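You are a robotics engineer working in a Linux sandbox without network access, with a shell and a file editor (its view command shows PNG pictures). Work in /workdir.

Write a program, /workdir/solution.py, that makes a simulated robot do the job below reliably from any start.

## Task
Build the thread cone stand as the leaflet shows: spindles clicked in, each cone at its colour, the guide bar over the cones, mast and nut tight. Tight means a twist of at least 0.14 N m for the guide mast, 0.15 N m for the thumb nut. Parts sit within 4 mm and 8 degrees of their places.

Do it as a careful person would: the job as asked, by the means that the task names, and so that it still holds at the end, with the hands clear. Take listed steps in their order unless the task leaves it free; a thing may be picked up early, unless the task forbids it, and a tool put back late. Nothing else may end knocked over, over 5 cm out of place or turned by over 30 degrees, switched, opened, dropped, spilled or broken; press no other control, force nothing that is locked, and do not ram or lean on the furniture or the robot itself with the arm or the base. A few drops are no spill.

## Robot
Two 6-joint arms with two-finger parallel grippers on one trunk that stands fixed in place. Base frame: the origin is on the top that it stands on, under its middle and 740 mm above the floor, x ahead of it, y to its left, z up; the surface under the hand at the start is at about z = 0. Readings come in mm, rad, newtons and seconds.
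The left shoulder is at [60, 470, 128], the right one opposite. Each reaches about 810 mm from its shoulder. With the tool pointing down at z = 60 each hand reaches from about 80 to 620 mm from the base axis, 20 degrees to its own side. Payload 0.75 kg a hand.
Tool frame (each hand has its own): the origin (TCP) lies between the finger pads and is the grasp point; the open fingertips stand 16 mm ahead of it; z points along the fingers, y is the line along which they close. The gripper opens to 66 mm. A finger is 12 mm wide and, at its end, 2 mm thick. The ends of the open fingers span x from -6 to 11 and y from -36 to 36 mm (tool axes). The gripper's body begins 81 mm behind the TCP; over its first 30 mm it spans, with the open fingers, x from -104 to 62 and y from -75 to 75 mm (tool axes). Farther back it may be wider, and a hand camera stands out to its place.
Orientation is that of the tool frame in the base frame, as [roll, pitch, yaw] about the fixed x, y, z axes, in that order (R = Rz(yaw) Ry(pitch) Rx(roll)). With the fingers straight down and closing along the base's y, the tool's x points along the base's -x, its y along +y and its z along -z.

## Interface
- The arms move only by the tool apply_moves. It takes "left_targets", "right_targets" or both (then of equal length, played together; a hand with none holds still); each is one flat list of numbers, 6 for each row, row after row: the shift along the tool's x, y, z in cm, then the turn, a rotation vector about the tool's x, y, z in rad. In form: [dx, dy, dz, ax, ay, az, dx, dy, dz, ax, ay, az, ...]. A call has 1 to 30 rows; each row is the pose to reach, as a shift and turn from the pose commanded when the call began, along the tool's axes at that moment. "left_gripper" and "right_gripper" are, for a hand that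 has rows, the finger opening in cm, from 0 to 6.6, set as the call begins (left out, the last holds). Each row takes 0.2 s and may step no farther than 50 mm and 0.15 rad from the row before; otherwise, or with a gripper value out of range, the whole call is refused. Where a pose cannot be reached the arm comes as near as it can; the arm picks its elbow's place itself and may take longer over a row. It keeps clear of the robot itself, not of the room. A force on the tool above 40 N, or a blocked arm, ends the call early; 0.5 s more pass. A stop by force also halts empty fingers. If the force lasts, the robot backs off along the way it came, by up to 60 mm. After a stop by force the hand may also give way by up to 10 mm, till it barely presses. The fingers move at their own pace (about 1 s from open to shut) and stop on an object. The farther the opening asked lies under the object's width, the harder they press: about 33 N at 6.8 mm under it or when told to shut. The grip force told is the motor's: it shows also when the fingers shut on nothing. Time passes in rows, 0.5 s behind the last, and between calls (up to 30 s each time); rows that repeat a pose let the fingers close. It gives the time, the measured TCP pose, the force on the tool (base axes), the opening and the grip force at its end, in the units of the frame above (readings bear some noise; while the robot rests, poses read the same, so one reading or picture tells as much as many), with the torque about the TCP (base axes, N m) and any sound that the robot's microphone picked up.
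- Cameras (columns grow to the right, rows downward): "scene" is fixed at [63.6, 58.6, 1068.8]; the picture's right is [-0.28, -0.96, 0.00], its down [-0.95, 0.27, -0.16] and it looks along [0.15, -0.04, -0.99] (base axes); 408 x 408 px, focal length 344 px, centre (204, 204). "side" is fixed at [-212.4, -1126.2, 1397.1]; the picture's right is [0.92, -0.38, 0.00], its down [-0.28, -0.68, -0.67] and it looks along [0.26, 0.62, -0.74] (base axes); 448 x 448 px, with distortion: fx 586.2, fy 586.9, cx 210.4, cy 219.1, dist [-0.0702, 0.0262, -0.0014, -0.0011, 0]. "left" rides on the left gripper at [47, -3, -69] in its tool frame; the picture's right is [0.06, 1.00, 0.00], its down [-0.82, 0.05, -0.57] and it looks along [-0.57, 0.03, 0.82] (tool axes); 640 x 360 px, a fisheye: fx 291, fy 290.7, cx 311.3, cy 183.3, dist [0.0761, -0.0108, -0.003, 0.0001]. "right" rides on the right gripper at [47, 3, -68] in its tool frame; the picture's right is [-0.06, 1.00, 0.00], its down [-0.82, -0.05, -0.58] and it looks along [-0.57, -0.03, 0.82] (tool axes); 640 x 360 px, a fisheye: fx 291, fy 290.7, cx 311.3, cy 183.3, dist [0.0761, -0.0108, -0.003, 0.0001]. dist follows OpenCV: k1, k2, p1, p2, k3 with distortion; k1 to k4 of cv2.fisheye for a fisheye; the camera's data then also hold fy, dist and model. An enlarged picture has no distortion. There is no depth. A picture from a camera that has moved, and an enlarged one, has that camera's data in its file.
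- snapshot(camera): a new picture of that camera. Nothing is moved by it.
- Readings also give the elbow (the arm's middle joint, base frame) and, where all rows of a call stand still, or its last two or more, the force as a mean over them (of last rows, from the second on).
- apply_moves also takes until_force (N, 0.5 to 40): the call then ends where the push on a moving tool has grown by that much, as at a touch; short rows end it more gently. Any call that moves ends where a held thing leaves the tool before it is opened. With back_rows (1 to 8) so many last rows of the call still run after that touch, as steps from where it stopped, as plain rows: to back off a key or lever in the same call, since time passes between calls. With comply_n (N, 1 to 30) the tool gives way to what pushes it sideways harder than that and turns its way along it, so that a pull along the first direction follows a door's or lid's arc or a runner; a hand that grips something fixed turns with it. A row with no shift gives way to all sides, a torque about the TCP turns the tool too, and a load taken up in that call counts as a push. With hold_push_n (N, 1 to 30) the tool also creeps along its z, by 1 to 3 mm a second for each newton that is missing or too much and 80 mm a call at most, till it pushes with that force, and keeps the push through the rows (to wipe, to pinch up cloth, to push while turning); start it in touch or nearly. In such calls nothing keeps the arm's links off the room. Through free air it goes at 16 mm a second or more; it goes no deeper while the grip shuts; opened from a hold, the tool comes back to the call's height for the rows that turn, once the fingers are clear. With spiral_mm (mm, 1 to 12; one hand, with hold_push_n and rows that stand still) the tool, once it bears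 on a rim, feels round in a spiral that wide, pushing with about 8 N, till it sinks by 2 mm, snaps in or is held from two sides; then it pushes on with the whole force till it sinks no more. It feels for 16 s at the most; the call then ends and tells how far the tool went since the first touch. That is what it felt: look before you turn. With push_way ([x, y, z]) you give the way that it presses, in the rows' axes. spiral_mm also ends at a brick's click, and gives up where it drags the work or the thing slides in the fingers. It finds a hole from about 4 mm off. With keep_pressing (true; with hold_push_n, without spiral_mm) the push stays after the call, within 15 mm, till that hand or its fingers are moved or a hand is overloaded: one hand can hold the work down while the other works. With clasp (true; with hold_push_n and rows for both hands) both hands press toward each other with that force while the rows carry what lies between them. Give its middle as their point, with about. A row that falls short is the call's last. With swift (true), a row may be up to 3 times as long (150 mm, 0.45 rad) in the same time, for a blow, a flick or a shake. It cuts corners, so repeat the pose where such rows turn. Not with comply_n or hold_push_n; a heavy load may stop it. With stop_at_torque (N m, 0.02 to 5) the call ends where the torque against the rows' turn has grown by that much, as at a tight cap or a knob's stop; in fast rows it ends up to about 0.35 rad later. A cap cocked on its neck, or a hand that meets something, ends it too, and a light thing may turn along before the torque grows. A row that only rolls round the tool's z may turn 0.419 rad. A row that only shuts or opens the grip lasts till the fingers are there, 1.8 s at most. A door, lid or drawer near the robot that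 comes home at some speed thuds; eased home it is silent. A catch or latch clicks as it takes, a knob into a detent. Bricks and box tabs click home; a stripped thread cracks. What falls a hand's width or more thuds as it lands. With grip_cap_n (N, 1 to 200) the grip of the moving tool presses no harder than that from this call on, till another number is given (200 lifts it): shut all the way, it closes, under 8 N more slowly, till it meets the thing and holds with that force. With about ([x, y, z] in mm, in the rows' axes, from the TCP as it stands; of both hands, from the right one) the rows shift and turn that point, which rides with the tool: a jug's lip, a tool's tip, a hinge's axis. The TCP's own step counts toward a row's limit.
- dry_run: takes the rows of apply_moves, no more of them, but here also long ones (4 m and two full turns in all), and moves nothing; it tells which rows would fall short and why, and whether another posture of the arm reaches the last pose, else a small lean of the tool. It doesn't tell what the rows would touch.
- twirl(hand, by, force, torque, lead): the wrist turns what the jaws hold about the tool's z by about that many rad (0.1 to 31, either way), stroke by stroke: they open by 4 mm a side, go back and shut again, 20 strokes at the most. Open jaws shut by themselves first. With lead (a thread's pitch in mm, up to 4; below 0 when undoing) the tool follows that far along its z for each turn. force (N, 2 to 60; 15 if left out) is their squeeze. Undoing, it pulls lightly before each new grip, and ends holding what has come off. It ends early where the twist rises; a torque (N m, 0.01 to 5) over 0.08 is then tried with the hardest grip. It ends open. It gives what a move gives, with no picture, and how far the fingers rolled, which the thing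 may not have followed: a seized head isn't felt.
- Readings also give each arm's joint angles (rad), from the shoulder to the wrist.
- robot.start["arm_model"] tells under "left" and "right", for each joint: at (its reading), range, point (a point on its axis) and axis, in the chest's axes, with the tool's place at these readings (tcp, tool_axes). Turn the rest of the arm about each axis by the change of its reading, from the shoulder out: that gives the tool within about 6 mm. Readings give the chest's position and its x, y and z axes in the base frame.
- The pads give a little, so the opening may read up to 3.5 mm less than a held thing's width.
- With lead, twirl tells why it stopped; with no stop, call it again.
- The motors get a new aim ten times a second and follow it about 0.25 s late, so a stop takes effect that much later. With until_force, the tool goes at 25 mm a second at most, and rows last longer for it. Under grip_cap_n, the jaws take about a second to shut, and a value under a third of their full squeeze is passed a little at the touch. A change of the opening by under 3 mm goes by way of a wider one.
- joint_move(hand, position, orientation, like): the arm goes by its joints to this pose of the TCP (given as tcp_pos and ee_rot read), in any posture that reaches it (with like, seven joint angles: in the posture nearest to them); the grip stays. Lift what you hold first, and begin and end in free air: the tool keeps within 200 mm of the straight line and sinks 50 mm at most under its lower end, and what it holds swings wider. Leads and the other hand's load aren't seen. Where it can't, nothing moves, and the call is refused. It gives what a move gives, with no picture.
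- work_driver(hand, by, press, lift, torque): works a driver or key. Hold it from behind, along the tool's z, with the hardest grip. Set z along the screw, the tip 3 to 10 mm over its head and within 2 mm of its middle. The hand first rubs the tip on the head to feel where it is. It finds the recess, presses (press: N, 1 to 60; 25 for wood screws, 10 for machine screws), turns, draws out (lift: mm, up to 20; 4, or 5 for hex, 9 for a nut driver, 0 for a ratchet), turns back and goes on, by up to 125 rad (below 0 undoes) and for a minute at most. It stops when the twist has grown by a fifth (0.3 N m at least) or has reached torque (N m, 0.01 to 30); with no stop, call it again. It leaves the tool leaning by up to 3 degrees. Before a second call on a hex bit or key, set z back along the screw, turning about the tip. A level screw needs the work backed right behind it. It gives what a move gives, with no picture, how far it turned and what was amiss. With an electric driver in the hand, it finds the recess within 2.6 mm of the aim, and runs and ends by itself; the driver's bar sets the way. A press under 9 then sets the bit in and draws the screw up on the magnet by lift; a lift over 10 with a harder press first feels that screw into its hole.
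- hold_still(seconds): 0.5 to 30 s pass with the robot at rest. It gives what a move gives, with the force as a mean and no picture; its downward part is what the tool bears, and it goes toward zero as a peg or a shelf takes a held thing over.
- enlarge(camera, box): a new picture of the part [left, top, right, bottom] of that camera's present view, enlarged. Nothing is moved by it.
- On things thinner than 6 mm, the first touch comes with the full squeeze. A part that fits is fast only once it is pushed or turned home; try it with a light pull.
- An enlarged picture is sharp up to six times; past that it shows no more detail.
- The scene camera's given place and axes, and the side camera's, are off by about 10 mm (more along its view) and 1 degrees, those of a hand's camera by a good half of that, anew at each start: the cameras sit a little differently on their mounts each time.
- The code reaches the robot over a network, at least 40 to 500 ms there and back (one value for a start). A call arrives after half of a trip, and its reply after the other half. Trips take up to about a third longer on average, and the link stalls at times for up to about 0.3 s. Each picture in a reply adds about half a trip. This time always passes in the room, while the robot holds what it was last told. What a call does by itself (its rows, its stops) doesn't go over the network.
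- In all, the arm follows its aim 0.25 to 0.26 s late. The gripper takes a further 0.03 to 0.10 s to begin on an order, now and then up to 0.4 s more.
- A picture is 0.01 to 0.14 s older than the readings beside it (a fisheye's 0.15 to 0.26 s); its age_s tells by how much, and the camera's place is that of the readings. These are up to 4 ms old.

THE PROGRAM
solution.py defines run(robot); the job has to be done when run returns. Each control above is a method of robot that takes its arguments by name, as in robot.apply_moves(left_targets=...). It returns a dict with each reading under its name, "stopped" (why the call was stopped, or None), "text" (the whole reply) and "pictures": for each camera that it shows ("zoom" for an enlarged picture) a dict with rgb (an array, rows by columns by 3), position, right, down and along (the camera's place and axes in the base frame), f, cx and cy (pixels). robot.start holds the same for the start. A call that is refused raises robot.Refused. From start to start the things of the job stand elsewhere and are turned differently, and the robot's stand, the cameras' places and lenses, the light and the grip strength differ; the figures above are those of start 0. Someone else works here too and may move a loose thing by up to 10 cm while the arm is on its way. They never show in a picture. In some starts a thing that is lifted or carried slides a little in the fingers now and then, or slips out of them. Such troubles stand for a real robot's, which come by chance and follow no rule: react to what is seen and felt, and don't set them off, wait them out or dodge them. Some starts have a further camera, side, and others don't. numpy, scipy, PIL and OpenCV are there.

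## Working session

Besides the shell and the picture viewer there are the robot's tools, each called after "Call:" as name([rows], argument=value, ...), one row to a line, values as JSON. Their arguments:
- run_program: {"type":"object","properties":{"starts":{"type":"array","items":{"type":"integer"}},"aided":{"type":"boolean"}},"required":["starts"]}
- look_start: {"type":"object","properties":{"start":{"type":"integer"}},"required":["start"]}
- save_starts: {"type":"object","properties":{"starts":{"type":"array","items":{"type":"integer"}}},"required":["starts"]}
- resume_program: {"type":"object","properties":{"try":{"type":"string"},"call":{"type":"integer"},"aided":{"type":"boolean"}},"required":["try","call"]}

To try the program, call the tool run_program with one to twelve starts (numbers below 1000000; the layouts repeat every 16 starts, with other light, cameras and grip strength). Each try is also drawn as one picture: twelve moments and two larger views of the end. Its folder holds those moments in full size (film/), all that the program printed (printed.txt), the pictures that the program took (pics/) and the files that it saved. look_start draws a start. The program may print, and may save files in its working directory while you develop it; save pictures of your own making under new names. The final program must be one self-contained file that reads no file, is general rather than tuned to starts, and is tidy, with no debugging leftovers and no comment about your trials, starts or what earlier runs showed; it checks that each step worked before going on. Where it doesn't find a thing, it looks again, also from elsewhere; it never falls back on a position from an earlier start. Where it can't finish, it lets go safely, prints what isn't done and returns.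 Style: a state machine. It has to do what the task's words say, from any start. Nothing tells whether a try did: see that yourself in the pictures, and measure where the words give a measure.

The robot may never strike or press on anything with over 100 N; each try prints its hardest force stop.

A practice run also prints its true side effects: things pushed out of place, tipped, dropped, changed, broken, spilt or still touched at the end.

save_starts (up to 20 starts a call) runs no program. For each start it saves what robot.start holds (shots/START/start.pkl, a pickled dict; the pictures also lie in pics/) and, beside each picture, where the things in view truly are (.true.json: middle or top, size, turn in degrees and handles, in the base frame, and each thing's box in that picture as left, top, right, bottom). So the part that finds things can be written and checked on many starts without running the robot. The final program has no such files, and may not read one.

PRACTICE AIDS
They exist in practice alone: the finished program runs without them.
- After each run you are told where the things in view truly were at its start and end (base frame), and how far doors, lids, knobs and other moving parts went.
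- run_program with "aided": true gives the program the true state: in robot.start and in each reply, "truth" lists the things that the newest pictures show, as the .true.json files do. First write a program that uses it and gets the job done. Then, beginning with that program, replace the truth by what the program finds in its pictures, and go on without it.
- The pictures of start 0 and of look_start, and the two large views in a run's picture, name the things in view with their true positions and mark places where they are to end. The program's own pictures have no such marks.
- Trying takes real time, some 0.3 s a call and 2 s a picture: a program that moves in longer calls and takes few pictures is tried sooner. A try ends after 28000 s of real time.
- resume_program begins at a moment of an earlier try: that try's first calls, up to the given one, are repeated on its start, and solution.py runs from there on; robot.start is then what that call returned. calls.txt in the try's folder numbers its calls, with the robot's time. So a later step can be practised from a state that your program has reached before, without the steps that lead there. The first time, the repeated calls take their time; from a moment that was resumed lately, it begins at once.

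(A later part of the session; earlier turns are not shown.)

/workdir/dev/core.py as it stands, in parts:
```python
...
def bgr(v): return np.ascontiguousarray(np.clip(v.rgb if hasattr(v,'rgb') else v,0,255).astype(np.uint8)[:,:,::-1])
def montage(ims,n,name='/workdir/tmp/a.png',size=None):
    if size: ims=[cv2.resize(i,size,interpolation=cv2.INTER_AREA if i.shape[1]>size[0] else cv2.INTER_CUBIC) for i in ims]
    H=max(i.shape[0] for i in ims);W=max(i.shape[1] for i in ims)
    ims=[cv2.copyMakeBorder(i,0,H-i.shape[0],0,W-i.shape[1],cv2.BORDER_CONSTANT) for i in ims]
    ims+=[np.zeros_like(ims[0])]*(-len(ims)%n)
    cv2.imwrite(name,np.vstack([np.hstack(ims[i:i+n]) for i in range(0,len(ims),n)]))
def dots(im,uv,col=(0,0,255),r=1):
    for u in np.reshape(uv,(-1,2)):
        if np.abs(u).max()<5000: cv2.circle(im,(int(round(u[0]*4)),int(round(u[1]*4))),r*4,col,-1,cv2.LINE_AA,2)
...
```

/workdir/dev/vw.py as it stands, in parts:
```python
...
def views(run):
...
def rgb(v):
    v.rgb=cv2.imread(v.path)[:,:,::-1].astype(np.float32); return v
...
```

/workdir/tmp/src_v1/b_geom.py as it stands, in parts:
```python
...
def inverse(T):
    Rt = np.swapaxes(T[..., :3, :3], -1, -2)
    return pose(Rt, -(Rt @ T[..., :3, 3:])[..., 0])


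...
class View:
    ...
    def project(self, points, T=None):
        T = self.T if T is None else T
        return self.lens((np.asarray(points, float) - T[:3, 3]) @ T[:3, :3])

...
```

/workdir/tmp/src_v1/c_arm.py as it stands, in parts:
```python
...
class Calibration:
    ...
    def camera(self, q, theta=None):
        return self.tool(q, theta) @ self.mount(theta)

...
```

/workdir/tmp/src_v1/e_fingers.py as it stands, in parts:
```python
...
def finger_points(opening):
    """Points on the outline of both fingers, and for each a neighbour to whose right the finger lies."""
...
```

Call:
run_program(starts=[32,33,34,35,36,37,38,39,40,41,42,43])

```text
start 32: the program ran to its end; ended at 951 s after 386 calls; force stops 0; side effects: none; picture: runs/025_start32/film.png
truly, at the start (base frame, mm): cone adapter middle [305.0, 151.0, 26.0], turned 113.0 degrees; cone adapter middle [479.0, 200.0, 26.0], turned 55.0 degrees; cone adapter middle [194.0, 151.0, 23.0], turned -73.0 degrees; cone adapter middle [480.0, 276.0, 26.0], turned -177.0 degrees; overlocker cone middle [204.0, -475.0, 41.0], turned -105.0 degrees; overlocker cone middle [368.0, -411.0, 50.0], turned -38.0 degrees; overlocker cone middle [229.0, -263.0, 50.0], turned 46.0 degrees; overlocker cone middle [342.0, -282.0, 50.0], turned -151.0 degrees; thread guide bar middle [455.0, -50.0, 24.0], turned -90.0 degrees; steel spindle middle [260.0, 312.0, 53.0], turned -90.0 degrees; steel spindle middle [260.0, 267.0, 53.0], turned -90.0 degrees; steel spindle middle [260.0, 222.0, 53.0], turned -90.0 degrees; steel spindle middle [260.0, 177.0, 53.0], turned -90.0 degrees; guide mast middle [440.0, 150.0, 93.0], turned -90.0 degrees; thumb nut middle [454.0, -215.0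, 17.0], turned 178.0 degrees; cone stand base middle [320.0, -40.0, 23.0], turned -90.0 degrees
truly, at the end (base frame, mm): cone adapter middle [305.0, 151.0, 26.0], turned 113.0 degrees; cone adapter middle [479.0, 200.0, 26.0], turned 55.0 degrees; cone adapter middle [194.0, 151.0, 23.0], turned -73.0 degrees; cone adapter middle [480.0, 276.0, 26.0], turned -177.0 degrees; overlocker cone middle [204.0, -475.0, 41.0], turned -105.0 degrees; overlocker cone middle [368.0, -411.0, 50.0], turned -38.0 degrees; overlocker cone middle [229.0, -263.0, 50.0], turned 46.0 degrees; overlocker cone middle [342.0, -282.0, 50.0], turned -151.0 degrees; thread guide bar middle [455.0, -50.0, 24.0], turned -90.0 degrees; steel spindle middle [260.0, 222.0, 53.0], turned -90.0 degrees; steel spindle middle [260.0, 177.0, 53.0], turned -90.0 degrees; guide mast middle [440.0, 150.0, 93.0], turned -90.0 degrees; thumb nut middle [454.0, -215.0, 17.0], turned 178.0 degrees; red top middle [476.0, 468.0, 32.0], its own corners (two of the hem, then the upper outer ends) [[480.0, 389.0, 1.0], [472.0, 461.0, 1.0], [574.0, 517.0, 1.0], [399.0, 413.0, 1.0]], the middle of its top edge [498.0, 552.0, 5.0], 21% lying open
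calibrate: the fingers do not show clearly
calibrate: the fingers do not show clearly
calibrate: the fingers do not show clearly
calibrate: the fingers do not show clearly
calibrate: the fingers do not show clearly
calibrate: the fingers do not show clearly
calibrate: the fingers do not show clearly
calibrate: the fingers do not show clearly
calibrate: the fingers do not show clearly
calibrate: the fingers do not show clearly
calibrate: the fingers do not show clearly
calibrate: the fingers do not show clearly
calibrate: the fingers do not show clearly
calibrate: the fingers do not show clearly
calibrate: the fingers do not show clearly
calibrate: the fingers do not show clearly
Not done: mast, spindle at -118 mm, spindle at -50 mm, spindle at +50 mm, spindle at +118 mm, adapter at -118 mm, adapter at -50 mm, adapter at +50 mm, adapter at +118 mm, amber cone at +50 mm, red cone at -50 mm, cream cone at +118 mm, black cone at -118 mm, bar, nut
calls 386 real 999 done 0 troubles 16

start 33: the program ran to its end; ended at 850 s after 372 calls; force stops 0; side effects: none; picture: runs/025_start33/film.png
truly, at the start (base frame, mm): cone adapter middle [329.0, 151.0, 26.0], turned -122.0 degrees; cone adapter middle [94.0, 267.0, 17.0], turned -29.0 degrees; cone adapter middle [142.0, 177.0, 22.0], turned 160.0 degrees; cone adapter middle [145.0, 99.0, 23.0], turned 43.0 degrees; overlocker cone middle [189.0, -406.0, 50.0], turned -180.0 degrees; overlocker cone middle [318.0, -405.0, 50.0], turned -89.0 degrees; overlocker cone middle [87.0, -243.0, 20.0], turned -90.0 degrees; overlocker cone middle [300.0, -265.0, 50.0], turned -90.0 degrees; thread guide bar middle [405.0, -50.0, 24.0], turned -90.0 degrees; steel spindle middle [210.0, 312.0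, 53.0], turned -90.0 degrees; steel spindle middle [210.0, 267.0, 53.0], turned -90.0 degrees; steel spindle middle [210.0, 222.0, 53.0], turned -90.0 degrees; steel spindle middle [210.0, 177.0, 53.0], turned -90.0 degrees; guide mast middle [390.0, 150.0, 93.0], turned -90.0 degrees; thumb nut middle [396.0, -215.0, 17.0], turned 175.0 degrees; cone stand base middle [270.0, -40.0, 23.0], turned -90.0 degrees
truly, at the end (base frame, mm): cone adapter middle [329.0, 151.0, 26.0], turned -122.0 degrees; cone adapter middle [94.0, 267.0, 17.0], turned -29.0 degrees; cone adapter middle [142.0, 177.0, 22.0], turned 160.0 degrees; cone adapter middle [145.0, 99.0, 23.0], turned 43.0 degrees; overlocker cone middle [189.0, -406.0, 50.0], turned -180.0 degrees; overlocker cone middle [318.0, -405.0, 50.0], turned -89.0 degrees; overlocker cone middle [87.0, -243.0, 20.0], turned -90.0 degrees; overlocker cone middle [300.0, -265.0, 50.0], turned -90.0 degrees; thread guide bar middle [405.0, -50.0, 24.0], turned -90.0 degrees; steel spindle middle [210.0, 312.0, 53.0], turned -90.0 degrees; steel spindle middle [210.0, 267.0, 53.0], turned -90.0 degrees; steel spindle middle [210.0, 222.0, 53.0], turned -90.0 degrees; steel spindle middle [210.0, 177.0, 53.0], turned -90.0 degrees; guide mast middle [390.0, 150.0, 93.0], turned -90.0 degrees; thumb nut middle [396.0, -215.0, 17.0], turned 175.0 degrees; red top middle [426.0, 468.0, 32.0], its own corners (two of the hem, then the upper outer ends) [[430.0, 389.0, 1.0], [422.0, 461.0, 1.0], [524.0, 517.0, 1.0], [349.0, 413.0, 1.0]], the middle of its top edge [448.0, 552.0, 5.0], 21% lying open
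calibrate: the fingers do not show clearly
calibrate: the fingers do not show clearly
calibrate: the fingers do not show clearly
calibrate: the fingers do not show clearly
calibrate: the fingers do not show clearly
calibrate: the fingers do not show clearly
calibrate: the fingers do not show clearly
calibrate: the fingers do not show clearly
calibrate: the fingers do not show clearly
calibrate: the fingers do not show clearly
calibrate: the fingers do not show clearly
calibrate: the fingers do not show clearly
calibrate: the fingers do not show clearly
calibrate: the fingers do not show clearly
calibrate: the fingers do not show clearly
calibrate: the fingers do not show clearly
Not done: mast, spindle at -118 mm, spindle at -50 mm, spindle at +50 mm, spindle at +118 mm, adapter at -118 mm, adapter at -50 mm, adapter at +50 mm, adapter at +118 mm, amber cone at +50 mm, red cone at -50 mm, cream cone at +118 mm, black cone at -118 mm, bar, nut
calls 372 real 941 done 0 troubles 16

start 34: the program did not end by itself; ended at 16 s after 16 calls; force stops 0; side effects: none; picture: runs/025_start34/film.png
truly, at the start (base frame, mm): cone adapter middle [468.0, 258.0, 22.0], turned -104.0 degrees; cone adapter middle [80.0, -35.0, 17.0], turned 159.0 degrees; cone adapter middle [335.0, 208.0, 26.0], turned 63.0 degrees; cone adapter middle [405.0, 300.0, 26.0], turned -5.0 degrees; overlocker cone middle [192.0, -336.0, 50.0], turned 144.0 degrees; overlocker cone middle [334.0, -486.0, 20.0], turned -9.0 degrees; overlocker cone middle [181.0, -247.0, 50.0], turned 28.0 degrees; overlocker cone middle [289.0, -288.0, 50.0], turned 17.0 degrees; thread guide bar middle [405.0, -50.0, 24.0], turned -90.0 degrees; steel spindle middle [210.0, 312.0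, 53.0], turned -90.0 degrees; steel spindle middle [210.0, 267.0, 53.0], turned -90.0 degrees; steel spindle middle [210.0, 222.0, 53.0], turned -90.0 degrees; steel spindle middle [210.0, 177.0, 53.0], turned -90.0 degrees; guide mast middle [390.0, 150.0, 93.0], turned -90.0 degrees; thumb nut middle [423.0, -228.0, 17.0], turned -112.0 degrees; red top middle [426.0, 468.0, 32.0], its own corners (two of the hem, then the upper outer ends) [[430.0, 389.0, 1.0], [422.0, 461.0, 1.0], [524.0, 517.0, 1.0], [349.0, 413.0, 1.0]], the middle of its top edge [448.0, 552.0, 5.0], 21% lying open
truly, at the end (base frame, mm): cone adapter middle [468.0, 258.0, 22.0], turned -104.0 degrees; cone adapter middle [80.0, -35.0, 17.0], turned 159.0 degrees; cone adapter middle [335.0, 208.0, 26.0], turned 63.0 degrees; cone adapter middle [405.0, 300.0, 26.0], turned -5.0 degrees; overlocker cone middle [192.0, -336.0, 50.0], turned 144.0 degrees; overlocker cone middle [334.0, -486.0, 20.0], turned -9.0 degrees; overlocker cone middle [181.0, -247.0, 50.0], turned 28.0 degrees; overlocker cone middle [289.0, -288.0, 50.0], turned 17.0 degrees; thread guide bar middle [405.0, -50.0, 24.0], turned -90.0 degrees; steel spindle middle [210.0, 312.0, 53.0], turned -90.0 degrees; steel spindle middle [210.0, 267.0, 53.0], turned -90.0 degrees; steel spindle middle [210.0, 222.0, 53.0], turned -90.0 degrees; steel spindle middle [210.0, 177.0, 53.0], turned -90.0 degrees; guide mast middle [390.0, 150.0, 93.0], turned -90.0 degrees; thumb nut middle [423.0, -228.0, 17.0], turned -112.0 degrees; red top middle [426.0, 468.0, 32.0], its own corners (two of the hem, then the upper outer ends) [[430.0, 389.0, 1.0], [422.0, 461.0, 1.0], [524.0, 517.0, 1.0], [349.0, 413.0, 1.0]], the middle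 of its top edge [448.0, 552.0, 5.0], 21% lying open

start 35: the program ran to its end; ended at 1187 s after 572 calls; force stops 0; side effects: none; picture: runs/025_start35/film.png
truly, at the start (base frame, mm): cone adapter middle [464.0, 296.0, 26.0], turned 12.0 degrees; cone adapter middle [324.0, 184.0, 26.0], turned -84.0 degrees; cone adapter middle [192.0, 313.0, 22.0], turned 56.0 degrees; cone adapter middle [150.0, -15.0, 17.0], turned 174.0 degrees; overlocker cone middle [131.0, -314.0, 41.0], turned 27.0 degrees; overlocker cone middle [343.0, -380.0, 50.0], turned -14.0 degrees; overlocker cone middle [240.0, -243.0, 50.0], turned -50.0 degrees; overlocker cone middle [376.0, -269.0, 50.0], turned 69.0 degrees; thread guide bar middle [455.0, -50.0, 24.0], turned -90.0 degrees; steel spindle middle [260.0, 312.0, 53.0], turned -90.0 degrees; steel spindle middle [260.0, 267.0, 53.0], turned -90.0 degrees; steel spindle middle [260.0, 222.0, 53.0], turned -90.0 degrees; steel spindle middle [260.0, 177.0, 53.0], turned -90.0 degrees; guide mast middle [440.0, 150.0, 93.0], turned -90.0 degrees; thumb nut middle [400.0, -135.0, 17.0], turned -7.0 degrees; cone stand base middle [320.0, -40.0, 23.0], turned -90.0 degrees
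truly, at the end (base frame, mm): cone adapter middle [315.0, 78.0, 42.0], turned -16.0 degrees; cone adapter middle [316.0, 10.0, 42.0], turned 37.0 degrees; cone adapter middle [318.0, -91.0, 42.0], turned -28.0 degrees; cone adapter middle [319.0, -158.0, 42.0], turned 155.0 degrees; overlocker cone middle [315.0, 77.0, 74.0], turned 158.0 degrees; overlocker cone middle [316.0, 9.0, 74.0], turned 127.0 degrees; overlocker cone middle [317.0, -91.0, 74.0], turned -29.0 degrees; overlocker cone middle [319.0, -158.0, 74.0], turned 90.0 degrees; thread guide bar middle [317.0, -40.0, 180.0], turned -89.0 degrees; steel spindle middle [316.0, 10.0, 53.0], turned -98.0 degrees; steel spindle middle [315.0, 78.0, 53.0], turned -96.0 degrees; steel spindle middle [318.0, -90.0, 53.0], turned 3.0 degrees; steel spindle middle [319.0, -158.0, 53.0], turned 13.0 degrees; guide mast middle [317.0, -40.0, 109.0], turned -125.0 degrees; thumb nut middle [317.0, -40.0, 192.0], turned 88.0 degrees; red top middle [476.0, 468.0, 32.0], its own corners (two of the hem, then the upper outer ends) [[480.0, 389.0, 1.0], [472.0, 461.0, 1.0], [574.0, 517.0, 1.0], [399.0, 413.0, 1.0]], the middle of its top edge [498.0, 552.0, 5.0], 21% lying open
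pick: the adapter is not where it was
The stand is built.
calls 572 real 1442 done 15 troubles 1

start 36: the program ran to its end; ended at 1686 s after 823 calls; force stops 0; side effects: none; picture: runs/025_start36/film.png
truly, at the start (base frame, mm): cone adapter middle [491.0, 309.0, 26.0], turned -25.0 degrees; cone adapter middle [343.0, 454.0, 26.0], turned 137.0 degrees; cone adapter middle [340.0, 389.0, 26.0], turned 25.0 degrees; cone adapter middle [115.0, 344.0, 17.0], turned -176.0 degrees; overlocker cone middle [123.0, -311.0, 41.0], turned -87.0 degrees; overlocker cone middle [365.0, -244.0, 50.0], turned -22.0 degrees; overlocker cone middle [282.0, -202.0, 50.0], turned 35.0 degrees; overlocker cone middle [350.0, -165.0, 50.0], turned -90.0 degrees; thread guide bar middle [455.0, 50.0, 24.0], turned -90.0 degrees; steel spindle middle [260.0, 412.0, 53.0], turned -90.0 degrees; steel spindle middle [260.0, 367.0, 53.0], turned -90.0 degrees; steel spindle middle [260.0, 322.0, 53.0], turned -90.0 degrees; steel spindle middle [260.0, 277.0, 53.0], turned -90.0 degrees; guide mast middle [440.0, 250.0, 93.0], turned -90.0 degrees; thumb nut middle [475.0, -138.0, 17.0], turned -176.0 degrees; cone stand base middle [320.0, 60.0, 23.0], turned -90.0 degrees
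truly, at the end (base frame, mm): cone adapter middle [319.0, -58.0, 42.0], turned -73.0 degrees; cone adapter middle [320.0, 178.0, 42.0], turned 67.0 degrees; cone adapter middle [321.0, 110.0, 42.0], turned 135.0 degrees; cone adapter middle [320.0, 10.0, 42.0], turned 95.0 degrees; overlocker cone middle [320.0, 177.0, 74.0], turned 4.0 degrees; overlocker cone middle [322.0, 109.0, 74.0], turned -61.0 degrees; overlocker cone middle [320.0, 10.0, 74.0], turned 46.0 degrees; overlocker cone middle [319.0, -58.0, 74.0], turned 51.0 degrees; thread guide bar middle [319.0, 59.0, 180.0], turned -165.0 degrees; steel spindle middle [320.0, -58.0, 53.0], turned 20.0 degrees; steel spindle middle [320.0, 10.0, 53.0], turned 70.0 degrees; steel spindle middle [320.0, 110.0, 53.0], turned -41.0 degrees; steel spindle middle [320.0, 178.0, 53.0], turned -92.0 degrees; guide mast middle [320.0, 60.0, 109.0], turned -119.0 degrees; thumb nut middle [320.0, 60.0, 192.0], turned 111.0 degrees; red top middle [476.0, 568.0, 32.0], its own corners (two of the hem, then the upper outer ends) [[480.0, 489.0, 1.0], [472.0, 561.0, 1.0], [574.0, 617.0, 1.0], [399.0, 513.0, 1.0]], the middle of its top edge [498.0, 652.0, 5.0], 21% lying open
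straighten: the bar does not show on the mast
straighten: the bar does not show on the mast
straighten: the bar does not show on the mast
straighten: the bar does not show on the mast
straighten: the bar does not show on the mast
straighten: the bar does not show on the mast
straighten: the bar does not show on the mast
straighten: the bar does not show on the mast
straighten: the bar does not show on the mast
straighten: the bar does not show on the mast
straighten: the bar does not show on the mast
straighten: the bar does not show on the mast
straighten: the bar does not show on the mast
straighten: the bar does not show on the mast
straighten: the bar does not show on the mast
straighten: the bar does not show on the mast
The stand is built.
calls 823 real 1822 done 15 troubles 16

start 37: the program ran to its end; ended at 1306 s after 640 calls; force stops 0; side effects: none; picture: runs/025_start37/film.png
truly, at the start (base frame, mm): cone adapter middle [325.0, 208.0, 26.0], turned 48.0 degrees; cone adapter middle [303.0, 374.0, 22.0], turned 148.0 degrees; cone adapter middle [305.0, 274.0, 26.0], turned 42.0 degrees; cone adapter middle [150.0, 61.0, 17.0], turned 22.0 degrees; overlocker cone middle [247.0, -411.0, 50.0], turned -177.0 degrees; overlocker cone middle [316.0, -498.0, 20.0], turned 179.0 degrees; overlocker cone middle [124.0, -294.0, 41.0], turned -29.0 degrees; overlocker cone middle [357.0, -313.0, 50.0], turned -119.0 degrees; thread guide bar middle [455.0, -50.0, 24.0], turned -90.0 degrees; steel spindle middle [260.0, 312.0, 53.0], turned -90.0 degrees; steel spindle middle [260.0, 267.0, 53.0], turned -90.0 degrees; steel spindle middle [260.0, 222.0, 53.0], turned -90.0 degrees; steel spindle middle [260.0, 177.0,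 53.0], turned -90.0 degrees; guide mast middle [440.0, 150.0, 93.0], turned -90.0 degrees; thumb nut middle [430.0, -225.0, 17.0], turned -90.0 degrees; cone stand base middle [320.0, -40.0, 23.0], turned -90.0 degrees
truly, at the end (base frame, mm): cone adapter middle [319.0, 9.0, 42.0], turned 175.0 degrees; cone adapter middle [320.0, 78.0, 42.0], turned -3.0 degrees; cone adapter middle [319.0, -91.0, 42.0], turned -70.0 degrees; cone adapter middle [319.0, -159.0, 42.0], turned -9.0 degrees; overlocker cone middle [320.0, 79.0, 74.0], turned 12.0 degrees; overlocker cone middle [318.0, 9.0, 74.0], turned -111.0 degrees; overlocker cone middle [320.0, -92.0, 74.0], turned -39.0 degrees; overlocker cone middle [318.0, -159.0, 74.0], turned 151.0 degrees; thread guide bar middle [320.0, -41.0, 180.0], turned -90.0 degrees; steel spindle middle [319.0, 9.0, 53.0], turned -45.0 degrees; steel spindle middle [320.0, 77.0, 53.0], turned -102.0 degrees; steel spindle middle [319.0, -91.0, 53.0], turned -8.0 degrees; steel spindle middle [319.0, -159.0, 53.0], turned 0.0 degrees; guide mast middle [319.0, -41.0, 109.0], turned -136.0 degrees; thumb nut middle [319.0, -41.0, 192.0], turned 20.0 degrees; red top middle [476.0, 468.0, 32.0], its own corners (two of the hem, then the upper outer ends) [[480.0, 389.0, 1.0], [472.0, 461.0, 1.0], [574.0, 517.0, 1.0], [399.0, 413.0, 1.0]], the middle of its top edge [498.0, 552.0, 5.0], 21% lying open
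pick: something is in the way of the fingers
let_go: the right arm cannot reach there
The stand is built.
calls 640 real 1503 done 15 troubles 2

start 38: the program ran to its end; ended at 815 s after 411 calls; force stops 0; side effects: none; picture: runs/025_start38/film.png
truly, at the start (base frame, mm): cone adapter middle [167.0, 355.0, 17.0], turned -158.0 degrees; cone adapter middle [165.0, 79.0, 26.0], turned -28.0 degrees; cone adapter middle [143.0, 189.0, 22.0], turned 134.0 degrees; cone adapter middle [145.0, 281.0, 23.0], turned -157.0 degrees; overlocker cone middle [54.0, -326.0, 41.0], turned -141.0 degrees; overlocker cone middle [270.0, -458.0, 50.0], turned 59.0 degrees; overlocker cone middle [208.0, -329.0, 50.0], turned -175.0 degrees; overlocker cone middle [300.0, -315.0, 50.0], turned -90.0 degrees; thread guide bar middle [405.0, -100.0, 24.0], turned -90.0 degrees; steel spindle middle [210.0, 262.0, 53.0], turned -90.0 degrees; steel spindle middle [210.0, 217.0, 53.0], turned -90.0 degrees; steel spindle middle [210.0, 172.0, 53.0], turned -90.0 degrees; steel spindle middle [210.0, 127.0, 53.0], turned -90.0 degrees; guide mast middle [390.0, 100.0, 93.0], turned -90.0 degrees; thumb nut middle [411.0, -264.0, 17.0], turned -169.0 degrees; red top middle [426.0, 418.0, 32.0], its own corners (two of the hem, then the upper outer ends) [[430.0, 339.0, 1.0], [422.0, 411.0, 1.0], [524.0, 467.0, 1.0], [349.0, 363.0, 1.0]], the middle of its top edge [448.0, 502.0, 5.0], 21% lying open
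truly, at the end (base frame, mm): cone adapter middle [167.0, 355.0, 17.0], turned -158.0 degrees; cone adapter middle [165.0, 79.0, 26.0], turned -28.0 degrees; cone adapter middle [143.0, 189.0, 22.0], turned 134.0 degrees; cone adapter middle [145.0, 281.0, 23.0], turned -157.0 degrees; overlocker cone middle [54.0, -326.0, 41.0], turned -141.0 degrees; overlocker cone middle [270.0, -458.0, 50.0], turned 59.0 degrees; overlocker cone middle [208.0, -329.0, 50.0], turned -175.0 degrees; overlocker cone middle [300.0, -315.0, 50.0], turned -90.0 degrees; thread guide bar middle [405.0, -100.0, 24.0], turned -90.0 degrees; steel spindle middle [210.0, 262.0, 53.0], turned -90.0 degrees; steel spindle middle [210.0, 217.0, 53.0], turned -90.0 degrees; steel spindle middle [210.0, 172.0, 53.0], turned -90.0 degrees; steel spindle middle [210.0, 127.0, 53.0], turned -90.0 degrees; guide mast middle [390.0, 100.0, 93.0], turned -90.0 degrees; thumb nut middle [411.0, -264.0, 17.0], turned -169.0 degrees; red top middle [426.0, 418.0, 32.0], its own corners (two of the hem, then the upper outer ends) [[430.0, 339.0, 1.0], [422.0, 411.0, 1.0], [524.0, 467.0, 1.0], [349.0, 363.0, 1.0]], the middle of its top edge [448.0, 502.0, 5.0], 21% lying open
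calibrate: the fingers do not show clearly
calibrate: the fingers do not show clearly
calibrate: the fingers do not show clearly
calibrate: the fingers do not show clearly
calibrate: the fingers do not show clearly
calibrate: the fingers do not show clearly
calibrate: the fingers do not show clearly
calibrate: the fingers do not show clearly
calibrate: the fingers do not show clearly
calibrate: the fingers do not show clearly
calibrate: the fingers do not show clearly
calibrate: the fingers do not show clearly
calibrate: the fingers do not show clearly
calibrate: the fingers do not show clearly
calibrate: the fingers do not show clearly
calibrate: the fingers do not show clearly
Not done: mast, spindle at -118 mm, spindle at -50 mm, spindle at +50 mm, spindle at +118 mm, adapter at -118 mm, adapter at -50 mm, adapter at +50 mm, adapter at +118 mm, amber cone at +50 mm, red cone at -50 mm, cream cone at +118 mm, black cone at -118 mm, bar, nut
calls 411 real 973 done 0 troubles 16

start 39: the program ran to its end; ended at 818 s after 387 calls; force stops 0; side effects: none; picture: runs/025_start39/film.png
truly, at the start (base frame, mm): cone adapter middle [292.0, 320.0, 23.0], turned 26.0 degrees; cone adapter middle [142.0, 141.0, 22.0], turned -36.0 degrees; cone adapter middle [130.0, 351.0, 17.0], turned 77.0 degrees; cone adapter middle [157.0, 82.0, 26.0], turned 68.0 degrees; overlocker cone middle [195.0, -445.0, 50.0], turned -80.0 degrees; overlocker cone middle [277.0, -422.0, 50.0], turned -108.0 degrees; overlocker cone middle [215.0, -315.0, 50.0], turned -90.0 degrees; overlocker cone middle [300.0, -315.0, 50.0], turned -90.0 degrees; thread guide bar middle [405.0, -100.0, 24.0], turned -90.0 degrees; steel spindle middle [210.0, 262.0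, 53.0], turned -90.0 degrees; steel spindle middle [210.0, 217.0, 53.0], turned -90.0 degrees; steel spindle middle [210.0, 172.0, 53.0], turned -90.0 degrees; steel spindle middle [210.0, 127.0, 53.0], turned -90.0 degrees; guide mast middle [390.0, 100.0, 93.0], turned -90.0 degrees; thumb nut middle [434.0, -288.0, 17.0], turned -177.0 degrees; red top middle [426.0, 418.0, 32.0], its own corners (two of the hem, then the upper outer ends) [[430.0, 339.0, 1.0], [422.0, 411.0, 1.0], [524.0, 467.0, 1.0], [349.0, 363.0, 1.0]], the middle of its top edge [448.0, 502.0, 5.0], 21% lying open
truly, at the end (base frame, mm): cone adapter middle [292.0, 320.0, 23.0], turned 26.0 degrees; cone adapter middle [142.0, 141.0, 22.0], turned -36.0 degrees; cone adapter middle [130.0, 351.0, 17.0], turned 77.0 degrees; cone adapter middle [157.0, 82.0, 26.0], turned 68.0 degrees; overlocker cone middle [195.0, -445.0, 50.0], turned -80.0 degrees; overlocker cone middle [277.0, -422.0, 50.0], turned -108.0 degrees; overlocker cone middle [215.0, -315.0, 50.0], turned -90.0 degrees; overlocker cone middle [300.0, -315.0, 50.0], turned -90.0 degrees; thread guide bar middle [405.0, -100.0, 24.0], turned -90.0 degrees; steel spindle middle [210.0, 262.0, 53.0], turned -90.0 degrees; steel spindle middle [210.0, 217.0, 53.0], turned -90.0 degrees; steel spindle middle [210.0, 172.0, 53.0], turned -90.0 degrees; steel spindle middle [210.0, 127.0, 53.0], turned -90.0 degrees; guide mast middle [390.0, 100.0, 93.0], turned -90.0 degrees; thumb nut middle [434.0, -288.0, 17.0], turned -177.0 degrees; red top middle [426.0, 418.0, 32.0], its own corners (two of the hem, then the upper outer ends) [[430.0, 339.0, 1.0], [422.0, 411.0, 1.0], [524.0, 467.0, 1.0], [349.0, 363.0, 1.0]], the middle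 of its top edge [448.0, 502.0, 5.0], 21% lying open
calibrate: the fingers do not show clearly
calibrate: the fingers do not show clearly
calibrate: the fingers do not show clearly
calibrate: the fingers do not show clearly
calibrate: the fingers do not show clearly
calibrate: the fingers do not show clearly
calibrate: the fingers do not show clearly
calibrate: the fingers do not show clearly
calibrate: the fingers do not show clearly
calibrate: the fingers do not show clearly
calibrate: the fingers do not show clearly
calibrate: the fingers do not show clearly
calibrate: the fingers do not show clearly
calibrate: the fingers do not show clearly
calibrate: the fingers do not show clearly
calibrate: the fingers do not show clearly
Not done: mast, spindle at -118 mm, spindle at -50 mm, spindle at +50 mm, spindle at +118 mm, adapter at -118 mm, adapter at -50 mm, adapter at +50 mm, adapter at +118 mm, amber cone at +50 mm, red cone at -50 mm, cream cone at +118 mm, black cone at -118 mm, bar, nut
calls 387 real 928 done 0 troubles 16

start 40: the program ran to its end; ended at 996 s after 528 calls; force stops 0; side effects: none; picture: runs/025_start40/film.png
truly, at the start (base frame, mm): cone adapter middle [192.0, 242.0, 22.0], turned 37.0 degrees; cone adapter middle [120.0, 32.0, 17.0], turned -35.0 degrees; cone adapter middle [456.0, 225.0, 26.0], turned 64.0 degrees; cone adapter middle [322.0, 237.0, 26.0], turned 7.0 degrees; overlocker cone middle [308.0, -424.0, 50.0], turned -70.0 degrees; overlocker cone middle [356.0, -339.0, 50.0], turned -69.0 degrees; overlocker cone middle [240.0, -272.0, 50.0], turned -136.0 degrees; overlocker cone middle [350.0, -265.0, 50.0], turned -90.0 degrees; thread guide bar middle [455.0, -50.0, 24.0], turned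 -90.0 degrees; steel spindle middle [260.0, 312.0, 53.0], turned -90.0 degrees; steel spindle middle [260.0, 267.0, 53.0], turned -90.0 degrees; steel spindle middle [260.0, 222.0, 53.0], turned -90.0 degrees; steel spindle middle [260.0, 177.0, 53.0], turned -90.0 degrees; guide mast middle [440.0, 150.0, 93.0], turned -90.0 degrees; thumb nut middle [469.0, -238.0, 17.0], turned 47.0 degrees; cone stand base middle [320.0, -40.0, 23.0], turned -90.0 degrees
truly, at the end (base frame, mm): cone adapter middle [318.0, -92.0, 42.0], turned -147.0 degrees; cone adapter middle [318.0, -160.0, 42.0], turned -105.0 degrees; cone adapter middle [318.0, 76.0, 42.0], turned 45.0 degrees; cone adapter middle [318.0, 9.0, 42.0], turned 138.0 degrees; overlocker cone middle [319.0, 76.0, 74.0], turned -130.0 degrees; overlocker cone middle [319.0, 10.0, 74.0], turned 140.0 degrees; overlocker cone middle [318.0, -92.0, 74.0], turned -117.0 degrees; overlocker cone middle [317.0, -160.0, 74.0], turned -140.0 degrees; thread guide bar middle [319.0, -41.0, 180.0], turned -90.0 degrees; steel spindle middle [318.0, 9.0, 53.0], turned -40.0 degrees; steel spindle middle [318.0, 77.0, 53.0], turned -91.0 degrees; steel spindle middle [319.0, -91.0, 53.0], turned -8.0 degrees; steel spindle middle [319.0, -159.0, 53.0], turned 1.0 degrees; guide mast middle [319.0, -41.0, 109.0], turned -157.0 degrees; thumb nut middle [319.0, -41.0, 192.0], turned 110.0 degrees; red top middle [476.0, 468.0, 32.0], its own corners (two of the hem, then the upper outer ends) [[480.0, 389.0, 1.0], [472.0, 461.0, 1.0], [574.0, 517.0, 1.0], [399.0, 413.0, 1.0]], the middle of its top edge [498.0, 552.0, 5.0], 21% lying open
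The stand is built.
calls 528 real 1276 done 15 troubles 0

start 41: the program ran to its end; ended at 1007 s after 533 calls; force stops 0; side effects: none; picture: runs/025_start41/film.png
truly, at the start (base frame, mm): cone adapter middle [496.0, 189.0, 26.0], turned 44.0 degrees; cone adapter middle [229.0, -127.0, 26.0], turned -175.0 degrees; cone adapter middle [337.0, 129.0, 26.0], turned -105.0 degrees; cone adapter middle [191.0, 61.0, 22.0], turned -162.0 degrees; overlocker cone middle [270.0, -448.0, 50.0], turned -103.0 degrees; overlocker cone middle [383.0, -413.0, 50.0], turned 27.0 degrees; overlocker cone middle [173.0, -288.0, 41.0], turned -137.0 degrees; overlocker cone middle [343.0, -289.0, 50.0], turned 81.0 degrees; thread guide bar middle [455.0, -100.0, 24.0], turned -90.0 degrees; steel spindle middle [260.0, 262.0, 53.0], turned -90.0 degrees; steel spindle middle [260.0, 217.0, 53.0], turned -90.0 degrees; steel spindle middle [260.0, 172.0, 53.0], turned -90.0 degrees; steel spindle middle [260.0, 127.0, 53.0], turned -90.0 degrees; guide mast middle [440.0, 100.0, 93.0], turned -90.0 degrees; thumb nut middle [402.0, -177.0, 17.0], turned -28.0 degrees; cone stand base middle [320.0, -90.0, 23.0], turned -90.0 degrees
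truly, at the end (base frame, mm): cone adapter middle [320.0, 27.0, 42.0], turned 22.0 degrees; cone adapter middle [319.0, -208.0, 42.0], turned 146.0 degrees; cone adapter middle [319.0, -41.0, 42.0], turned -21.0 degrees; cone adapter middle [320.0, -141.0, 42.0], turned -164.0 degrees; overlocker cone middle [320.0, 27.0, 74.0], turned -43.0 degrees; overlocker cone middle [319.0, -42.0, 74.0], turned -33.0 degrees; overlocker cone middle [320.0, -142.0, 74.0], turned -137.0 degrees; overlocker cone middle [318.0, -208.0, 74.0], turned -179.0 degrees; thread guide bar middle [320.0, -91.0, 180.0], turned -91.0 degrees; steel spindle middle [320.0, 27.0, 53.0], turned -101.0 degrees; steel spindle middle [320.0, -41.0, 53.0], turned 150.0 degrees; steel spindle middle [320.0, -141.0, 53.0], turned 2.0 degrees; steel spindle middle [319.0, -209.0, 53.0], turned 10.0 degrees; guide mast middle [320.0, -91.0, 109.0], turned -91.0 degrees; thumb nut middle [320.0, -91.0, 192.0], turned 53.0 degrees; red top middle [476.0, 418.0, 32.0], its own corners (two of the hem, then the upper outer ends) [[480.0, 339.0, 1.0], [472.0, 411.0, 1.0], [574.0, 467.0, 1.0], [399.0, 363.0, 1.0]], the middle of its top edge [498.0, 502.0, 5.0], 21% lying open
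The stand is built.
calls 533 real 1342 done 15 troubles 0

start 42: the program ran to its end; ended at 904 s after 434 calls; force stops 0; side effects: none; picture: runs/025_start42/film.png
truly, at the start (base frame, mm): cone adapter middle [360.0, 287.0, 26.0], turned 116.0 degrees; cone adapter middle [316.0, 116.0, 26.0], turned 86.0 degrees; cone adapter middle [161.0, 198.0, 26.0], turned -61.0 degrees; cone adapter middle [161.0, 295.0, 26.0], turned -136.0 degrees; overlocker cone middle [200.0, -441.0, 50.0], turned -104.0 degrees; overlocker cone middle [286.0, -469.0, 50.0], turned -56.0 degrees; overlocker cone middle [178.0, -310.0, 50.0], turned 171.0 degrees; overlocker cone middle [315.0, -296.0, 50.0], turned 149.0 degrees; thread guide bar middle [405.0, -100.0, 24.0], turned -90.0 degrees; steel spindle middle [210.0, 262.0, 53.0], turned -90.0 degrees; steel spindle middle [210.0, 217.0, 53.0], turned -90.0 degrees; steel spindle middle [210.0, 172.0, 53.0], turned -90.0 degrees; steel spindle middle [210.0, 127.0, 53.0], turned -90.0 degrees; guide mast middle [390.0, 100.0, 93.0], turned -90.0 degrees; thumb nut middle [362.0, -233.0, 17.0], turned -70.0 degrees; red top middle [426.0, 418.0, 32.0], its own corners (two of the hem, then the upper outer ends) [[430.0, 339.0, 1.0], [422.0, 411.0, 1.0], [524.0, 467.0, 1.0], [349.0, 363.0, 1.0]], the middle of its top edge [448.0, 502.0, 5.0], 21% lying open
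truly, at the end (base frame, mm): cone adapter middle [360.0, 287.0, 26.0], turned 116.0 degrees; cone adapter middle [316.0, 116.0, 26.0], turned 86.0 degrees; cone adapter middle [161.0, 198.0, 26.0], turned -61.0 degrees; cone adapter middle [161.0, 295.0, 26.0], turned -136.0 degrees; overlocker cone middle [200.0, -441.0, 50.0], turned -104.0 degrees; overlocker cone middle [286.0, -469.0, 50.0], turned -56.0 degrees; overlocker cone middle [178.0, -310.0, 50.0], turned 171.0 degrees; overlocker cone middle [315.0, -296.0, 50.0], turned 149.0 degrees; thread guide bar middle [405.0, -100.0, 24.0], turned -90.0 degrees; steel spindle middle [210.0, 262.0, 53.0], turned -90.0 degrees; steel spindle middle [210.0, 217.0, 53.0], turned -90.0 degrees; steel spindle middle [210.0, 172.0, 53.0], turned -90.0 degrees; steel spindle middle [210.0, 127.0, 53.0], turned -90.0 degrees; guide mast middle [390.0, 100.0, 93.0], turned -90.0 degrees; thumb nut middle [362.0, -233.0, 17.0], turned -70.0 degrees; red top middle [426.0, 418.0, 32.0], its own corners (two of the hem, then the upper outer ends) [[430.0, 339.0, 1.0], [422.0, 411.0, 1.0], [524.0, 467.0, 1.0], [349.0, 363.0, 1.0]], the middle of its top edge [448.0, 502.0, 5.0], 21% lying open
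calibrate: the fingers do not show clearly
calibrate: the fingers do not show clearly
calibrate: the fingers do not show clearly
calibrate: the fingers do not show clearly
calibrate: the fingers do not show clearly
calibrate: the fingers do not show clearly
calibrate: the fingers do not show clearly
calibrate: the fingers do not show clearly
calibrate: the fingers do not show clearly
calibrate: the fingers do not show clearly
calibrate: the fingers do not show clearly
calibrate: the fingers do not show clearly
calibrate: the fingers do not show clearly
calibrate: the fingers do not show clearly
calibrate: the fingers do not show clearly
calibrate: the fingers do not show clearly
Not done: mast, spindle at -118 mm, spindle at -50 mm, spindle at +50 mm, spindle at +118 mm, adapter at -118 mm, adapter at -50 mm, adapter at +50 mm, adapter at +118 mm, amber cone at +50 mm, red cone at -50 mm, cream cone at +118 mm, black cone at -118 mm, bar, nut
calls 434 real 967 done 0 troubles 16

start 43: the program ran to its end; ended at 1059 s after 564 calls; force stops 0; side effects: none; picture: runs/025_start43/film.png
truly, at the start (base frame, mm): cone adapter middle [99.0, 319.0, 17.0], turned 137.0 degrees; cone adapter middle [162.0, -21.0, 26.0], turned -19.0 degrees; cone adapter middle [410.0, 151.0, 26.0], turned 117.0 degrees; cone adapter middle [162.0, 97.0, 26.0], turned -62.0 degrees; overlocker cone middle [215.0, -450.0, 50.0], turned -74.0 degrees; overlocker cone middle [309.0, -400.0, 50.0], turned 169.0 degrees; overlocker cone middle [173.0, -293.0, 50.0], turned 25.0 degrees; overlocker cone middle [317.0, -285.0, 50.0], turned -83.0 degrees; thread guide bar middle [405.0, -100.0, 24.0], turned -90.0 degrees; steel spindle middle [210.0, 262.0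, 53.0], turned -90.0 degrees; steel spindle middle [210.0, 217.0, 53.0], turned -90.0 degrees; steel spindle middle [210.0, 172.0, 53.0], turned -90.0 degrees; steel spindle middle [210.0, 127.0, 53.0], turned -90.0 degrees; guide mast middle [390.0, 100.0, 93.0], turned -90.0 degrees; thumb nut middle [356.0, -173.0, 17.0], turned -21.0 degrees; cone stand kit board middle [305.0, -90.0, 15.0], turned -90.0 degrees
truly, at the end (base frame, mm): cone adapter middle [268.0, -42.0, 42.0], turned -42.0 degrees; cone adapter middle [268.0, -210.0, 42.0], turned -50.0 degrees; cone adapter middle [268.0, 27.0, 42.0], turned 97.0 degrees; cone adapter middle [269.0, -142.0, 42.0], turned 21.0 degrees; overlocker cone middle [269.0, 26.0, 74.0], turned -124.0 degrees; overlocker cone middle [268.0, -43.0, 74.0], turned 90.0 degrees; overlocker cone middle [269.0, -143.0, 74.0], turned 35.0 degrees; overlocker cone middle [269.0, -211.0, 74.0], turned -73.0 degrees; thread guide bar middle [268.0, -91.0, 180.0], turned 90.0 degrees; steel spindle middle [269.0, 26.0, 53.0], turned -103.0 degrees; steel spindle middle [268.0, -42.0, 53.0], turned 161.0 degrees; steel spindle middle [268.0, -142.0, 53.0], turned 11.0 degrees; steel spindle middle [268.0, -210.0, 53.0], turned 32.0 degrees; guide mast middle [268.0, -92.0, 109.0], turned -135.0 degrees; thumb nut middle [268.0, -92.0, 192.0], turned -178.0 degrees; red top middle [426.0, 418.0, 32.0], its own corners (two of the hem, then the upper outer ends) [[430.0, 339.0, 1.0], [422.0, 411.0, 1.0], [524.0, 467.0, 1.0], [349.0, 363.0, 1.0]], the middle of its top edge [448.0, 502.0, 5.0], 21% lying open
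The stand is built.
calls 564 real 1362 done 15 troubles 0
```

```bash
cd /workdir; cat runs/025_start34/notes.txt | cut -c1-250 | tail; cat runs/025_start34/printed.txt | tail -20; tail -3 runs/025_start34/calls.txt | cut -c1-200; for s in 32 33 38 39 42; do echo $s; head -24 runs/025_start$s/notes.txt | grep -v try | cut -c1-130 | sed -n '5,22p' | grep -c look; done; grep -n -i "straighten" -A3 runs/025_start36/notes.txt | head -20 | cut -c1-200
```

```text
[0] BEGIN t=0 real 0 
[4] SURVEY t=10 real 7 
[16]   look (76, 0) [19.2  8.   0.2] [-0.4  1.  -0.1] sd 15.0 base [276. -44.] 0.00
[16]   look (75, 602) [-12.1  -6.5  -2.4] [ 0.3 -0.7  0. ] sd 15.0 base [277.2 -43.9] 0.01
14 15.0 s enlarge
15 15.6 s enlarge
16 16.1 s enlarge
32
13
33
7
38
8
39
13
42
13
319:[531] STRAIGHTEN t=1102 real 1279 
320-[532]   look (7, 0) [-0.1 -0.  -0. ] [-0.  0.  0.] sd 0.5 base [314.4  59.6] 0.63
321-[533]   fit BAR 0.64 moved [ 0.4 -0.4  0.1] [-0.  -0.2 -0.1] at [  0.4  -0.4 175.1] [-0.2  0.1] sd [0.1, 0.1, 0.27]
322-[533] FASTEN t=1102 real 1282 
--
347:[587] STRAIGHTEN t=1234 real 1483 
348-[588]   look (5, 1) [ 0.2 -0.1 -0.3] [-0. -0.  0.] sd 0.5 base [313.8  59.4] 0.65
349-[589]   fit BAR 0.27 moved [-1.1 -0.4  0.4] [ 0.  -0.2 -0.5] at [ -1.1  -0.4 175.4] [-0.2 -0. ] sd [0.14, 0.25, 0.38]
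350-[589]   fit BAR 0.20 moved [-3.1 -0.2  2.1] [-0.1 -1.1 -1.2] at [ -3.1  -0.2 177.1] [-1.1  0.1] sd [0.32, 0.39, 0.87]
--
365:[605] STRAIGHTEN t=1261 real 1507 
366-[607]   look (5, 70) [-0.   0.1 -0.1] [ 0. -0.  0.] sd 0.5 base [314.3  59.4] 0.59
367-[608]   fit BAR 0.18 moved [-0.2 -0.3  0.6] [-0.4 -0.1  2.9] at [ -0.2  -0.3 175.6] [-0.1  0.4] sd [0.18, 0.24, 0.29]
368-[608]   fit BAR 0.19 moved [-1.5  2.1 -0.1] [-0.3  0.8 48.6] at [ -1.5   2.1 174.9] [0.6 0.6] sd [0.2, 0.32, 0.52]
--
380:[620] STRAIGHTEN t=1290 real 1530 
381-[622]   look (6, 70) [-0.   0.2  0.2] [0. 0. 0.] sd 0.5 base [314.3  59.3] 0.57
382-[623]   fit BAR 0.18 moved [ 0.  -0.1  0.3] [-0.  -0.1  5.4] at [  0.   -0.1 175.3] [-0.1  0. ] sd [0.19, 0.19, 0.3]
383-[623]   fit BAR 0.18 moved [0.  0.7 0.4] [-0.2 -1.2 50.4] at [  0.    0.7 175.4] [-1.2 -0.3] sd [0.27, 0.43, 0.66]
--
```

```bash
cd /workdir/dev; cat > f1.py <<'E'
from vw import *
ims=[]
for n in (32,33,38,39,42,40):
    V=[v for v in views(f'025_start{n}') if v.state=='calibrate'][:12]
    print(n,[(v.n,v.camera[0]) for v in V])
    for v in V[6:8]:
        rgb(v); im=bgr(v); T=inverse(v.hand[0])@v.T; p,_=finger_points(round(v.hand[1])); dots(im,v.project(p,T)); cv2.putText(im,f'{n} {v.camera}',(5,18),0,.6,(0,255,255),2); ims.append(im)
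montage(ims,3)
E
OMP_NUM_THREADS=1 timeout 200 python f1.py
```

```text
32 [(13, 'l'), (15, 'l'), (17, 'l'), (19, 'l'), (21, 'l'), (23, 'l'), (27, 'r'), (29, 'r'), (31, 'r'), (33, 'r'), (35, 'r'), (37, 'r')]
33 [(13, 'l'), (15, 'l'), (17, 'l'), (19, 'l'), (21, 'l'), (23, 'l'), (36, 'l'), (38, 'l'), (40, 'l'), (42, 'l'), (44, 'l'), (46, 'l')]
38 [(22, 'l'), (24, 'l'), (26, 'l'), (28, 'l'), (30, 'l'), (32, 'l'), (47, 'l'), (49, 'l'), (51, 'l'), (53, 'l'), (55, 'l'), (57, 'l')]
39 [(14, 'l'), (16, 'l'), (18, 'l'), (20, 'l'), (22, 'l'), (24, 'l'), (28, 'r'), (30, 'r'), (32, 'r'), (34, 'r'), (36, 'r'), (38, 'r')]
42 [(15, 'l'), (17, 'l'), (19, 'l'), (21, 'l'), (23, 'l'), (25, 'l'), (29, 'r'), (31, 'r'), (33, 'r'), (35, 'r'), (37, 'r'), (40, 'r')]
40 [(16, 'l'), (18, 'l'), (20, 'l'), (22, 'l'), (24, 'l'), (26, 'l'), (30, 'r'), (32, 'r'), (34, 'r'), (36, 'r'), (38, 'r'), (40, 'r')]
```

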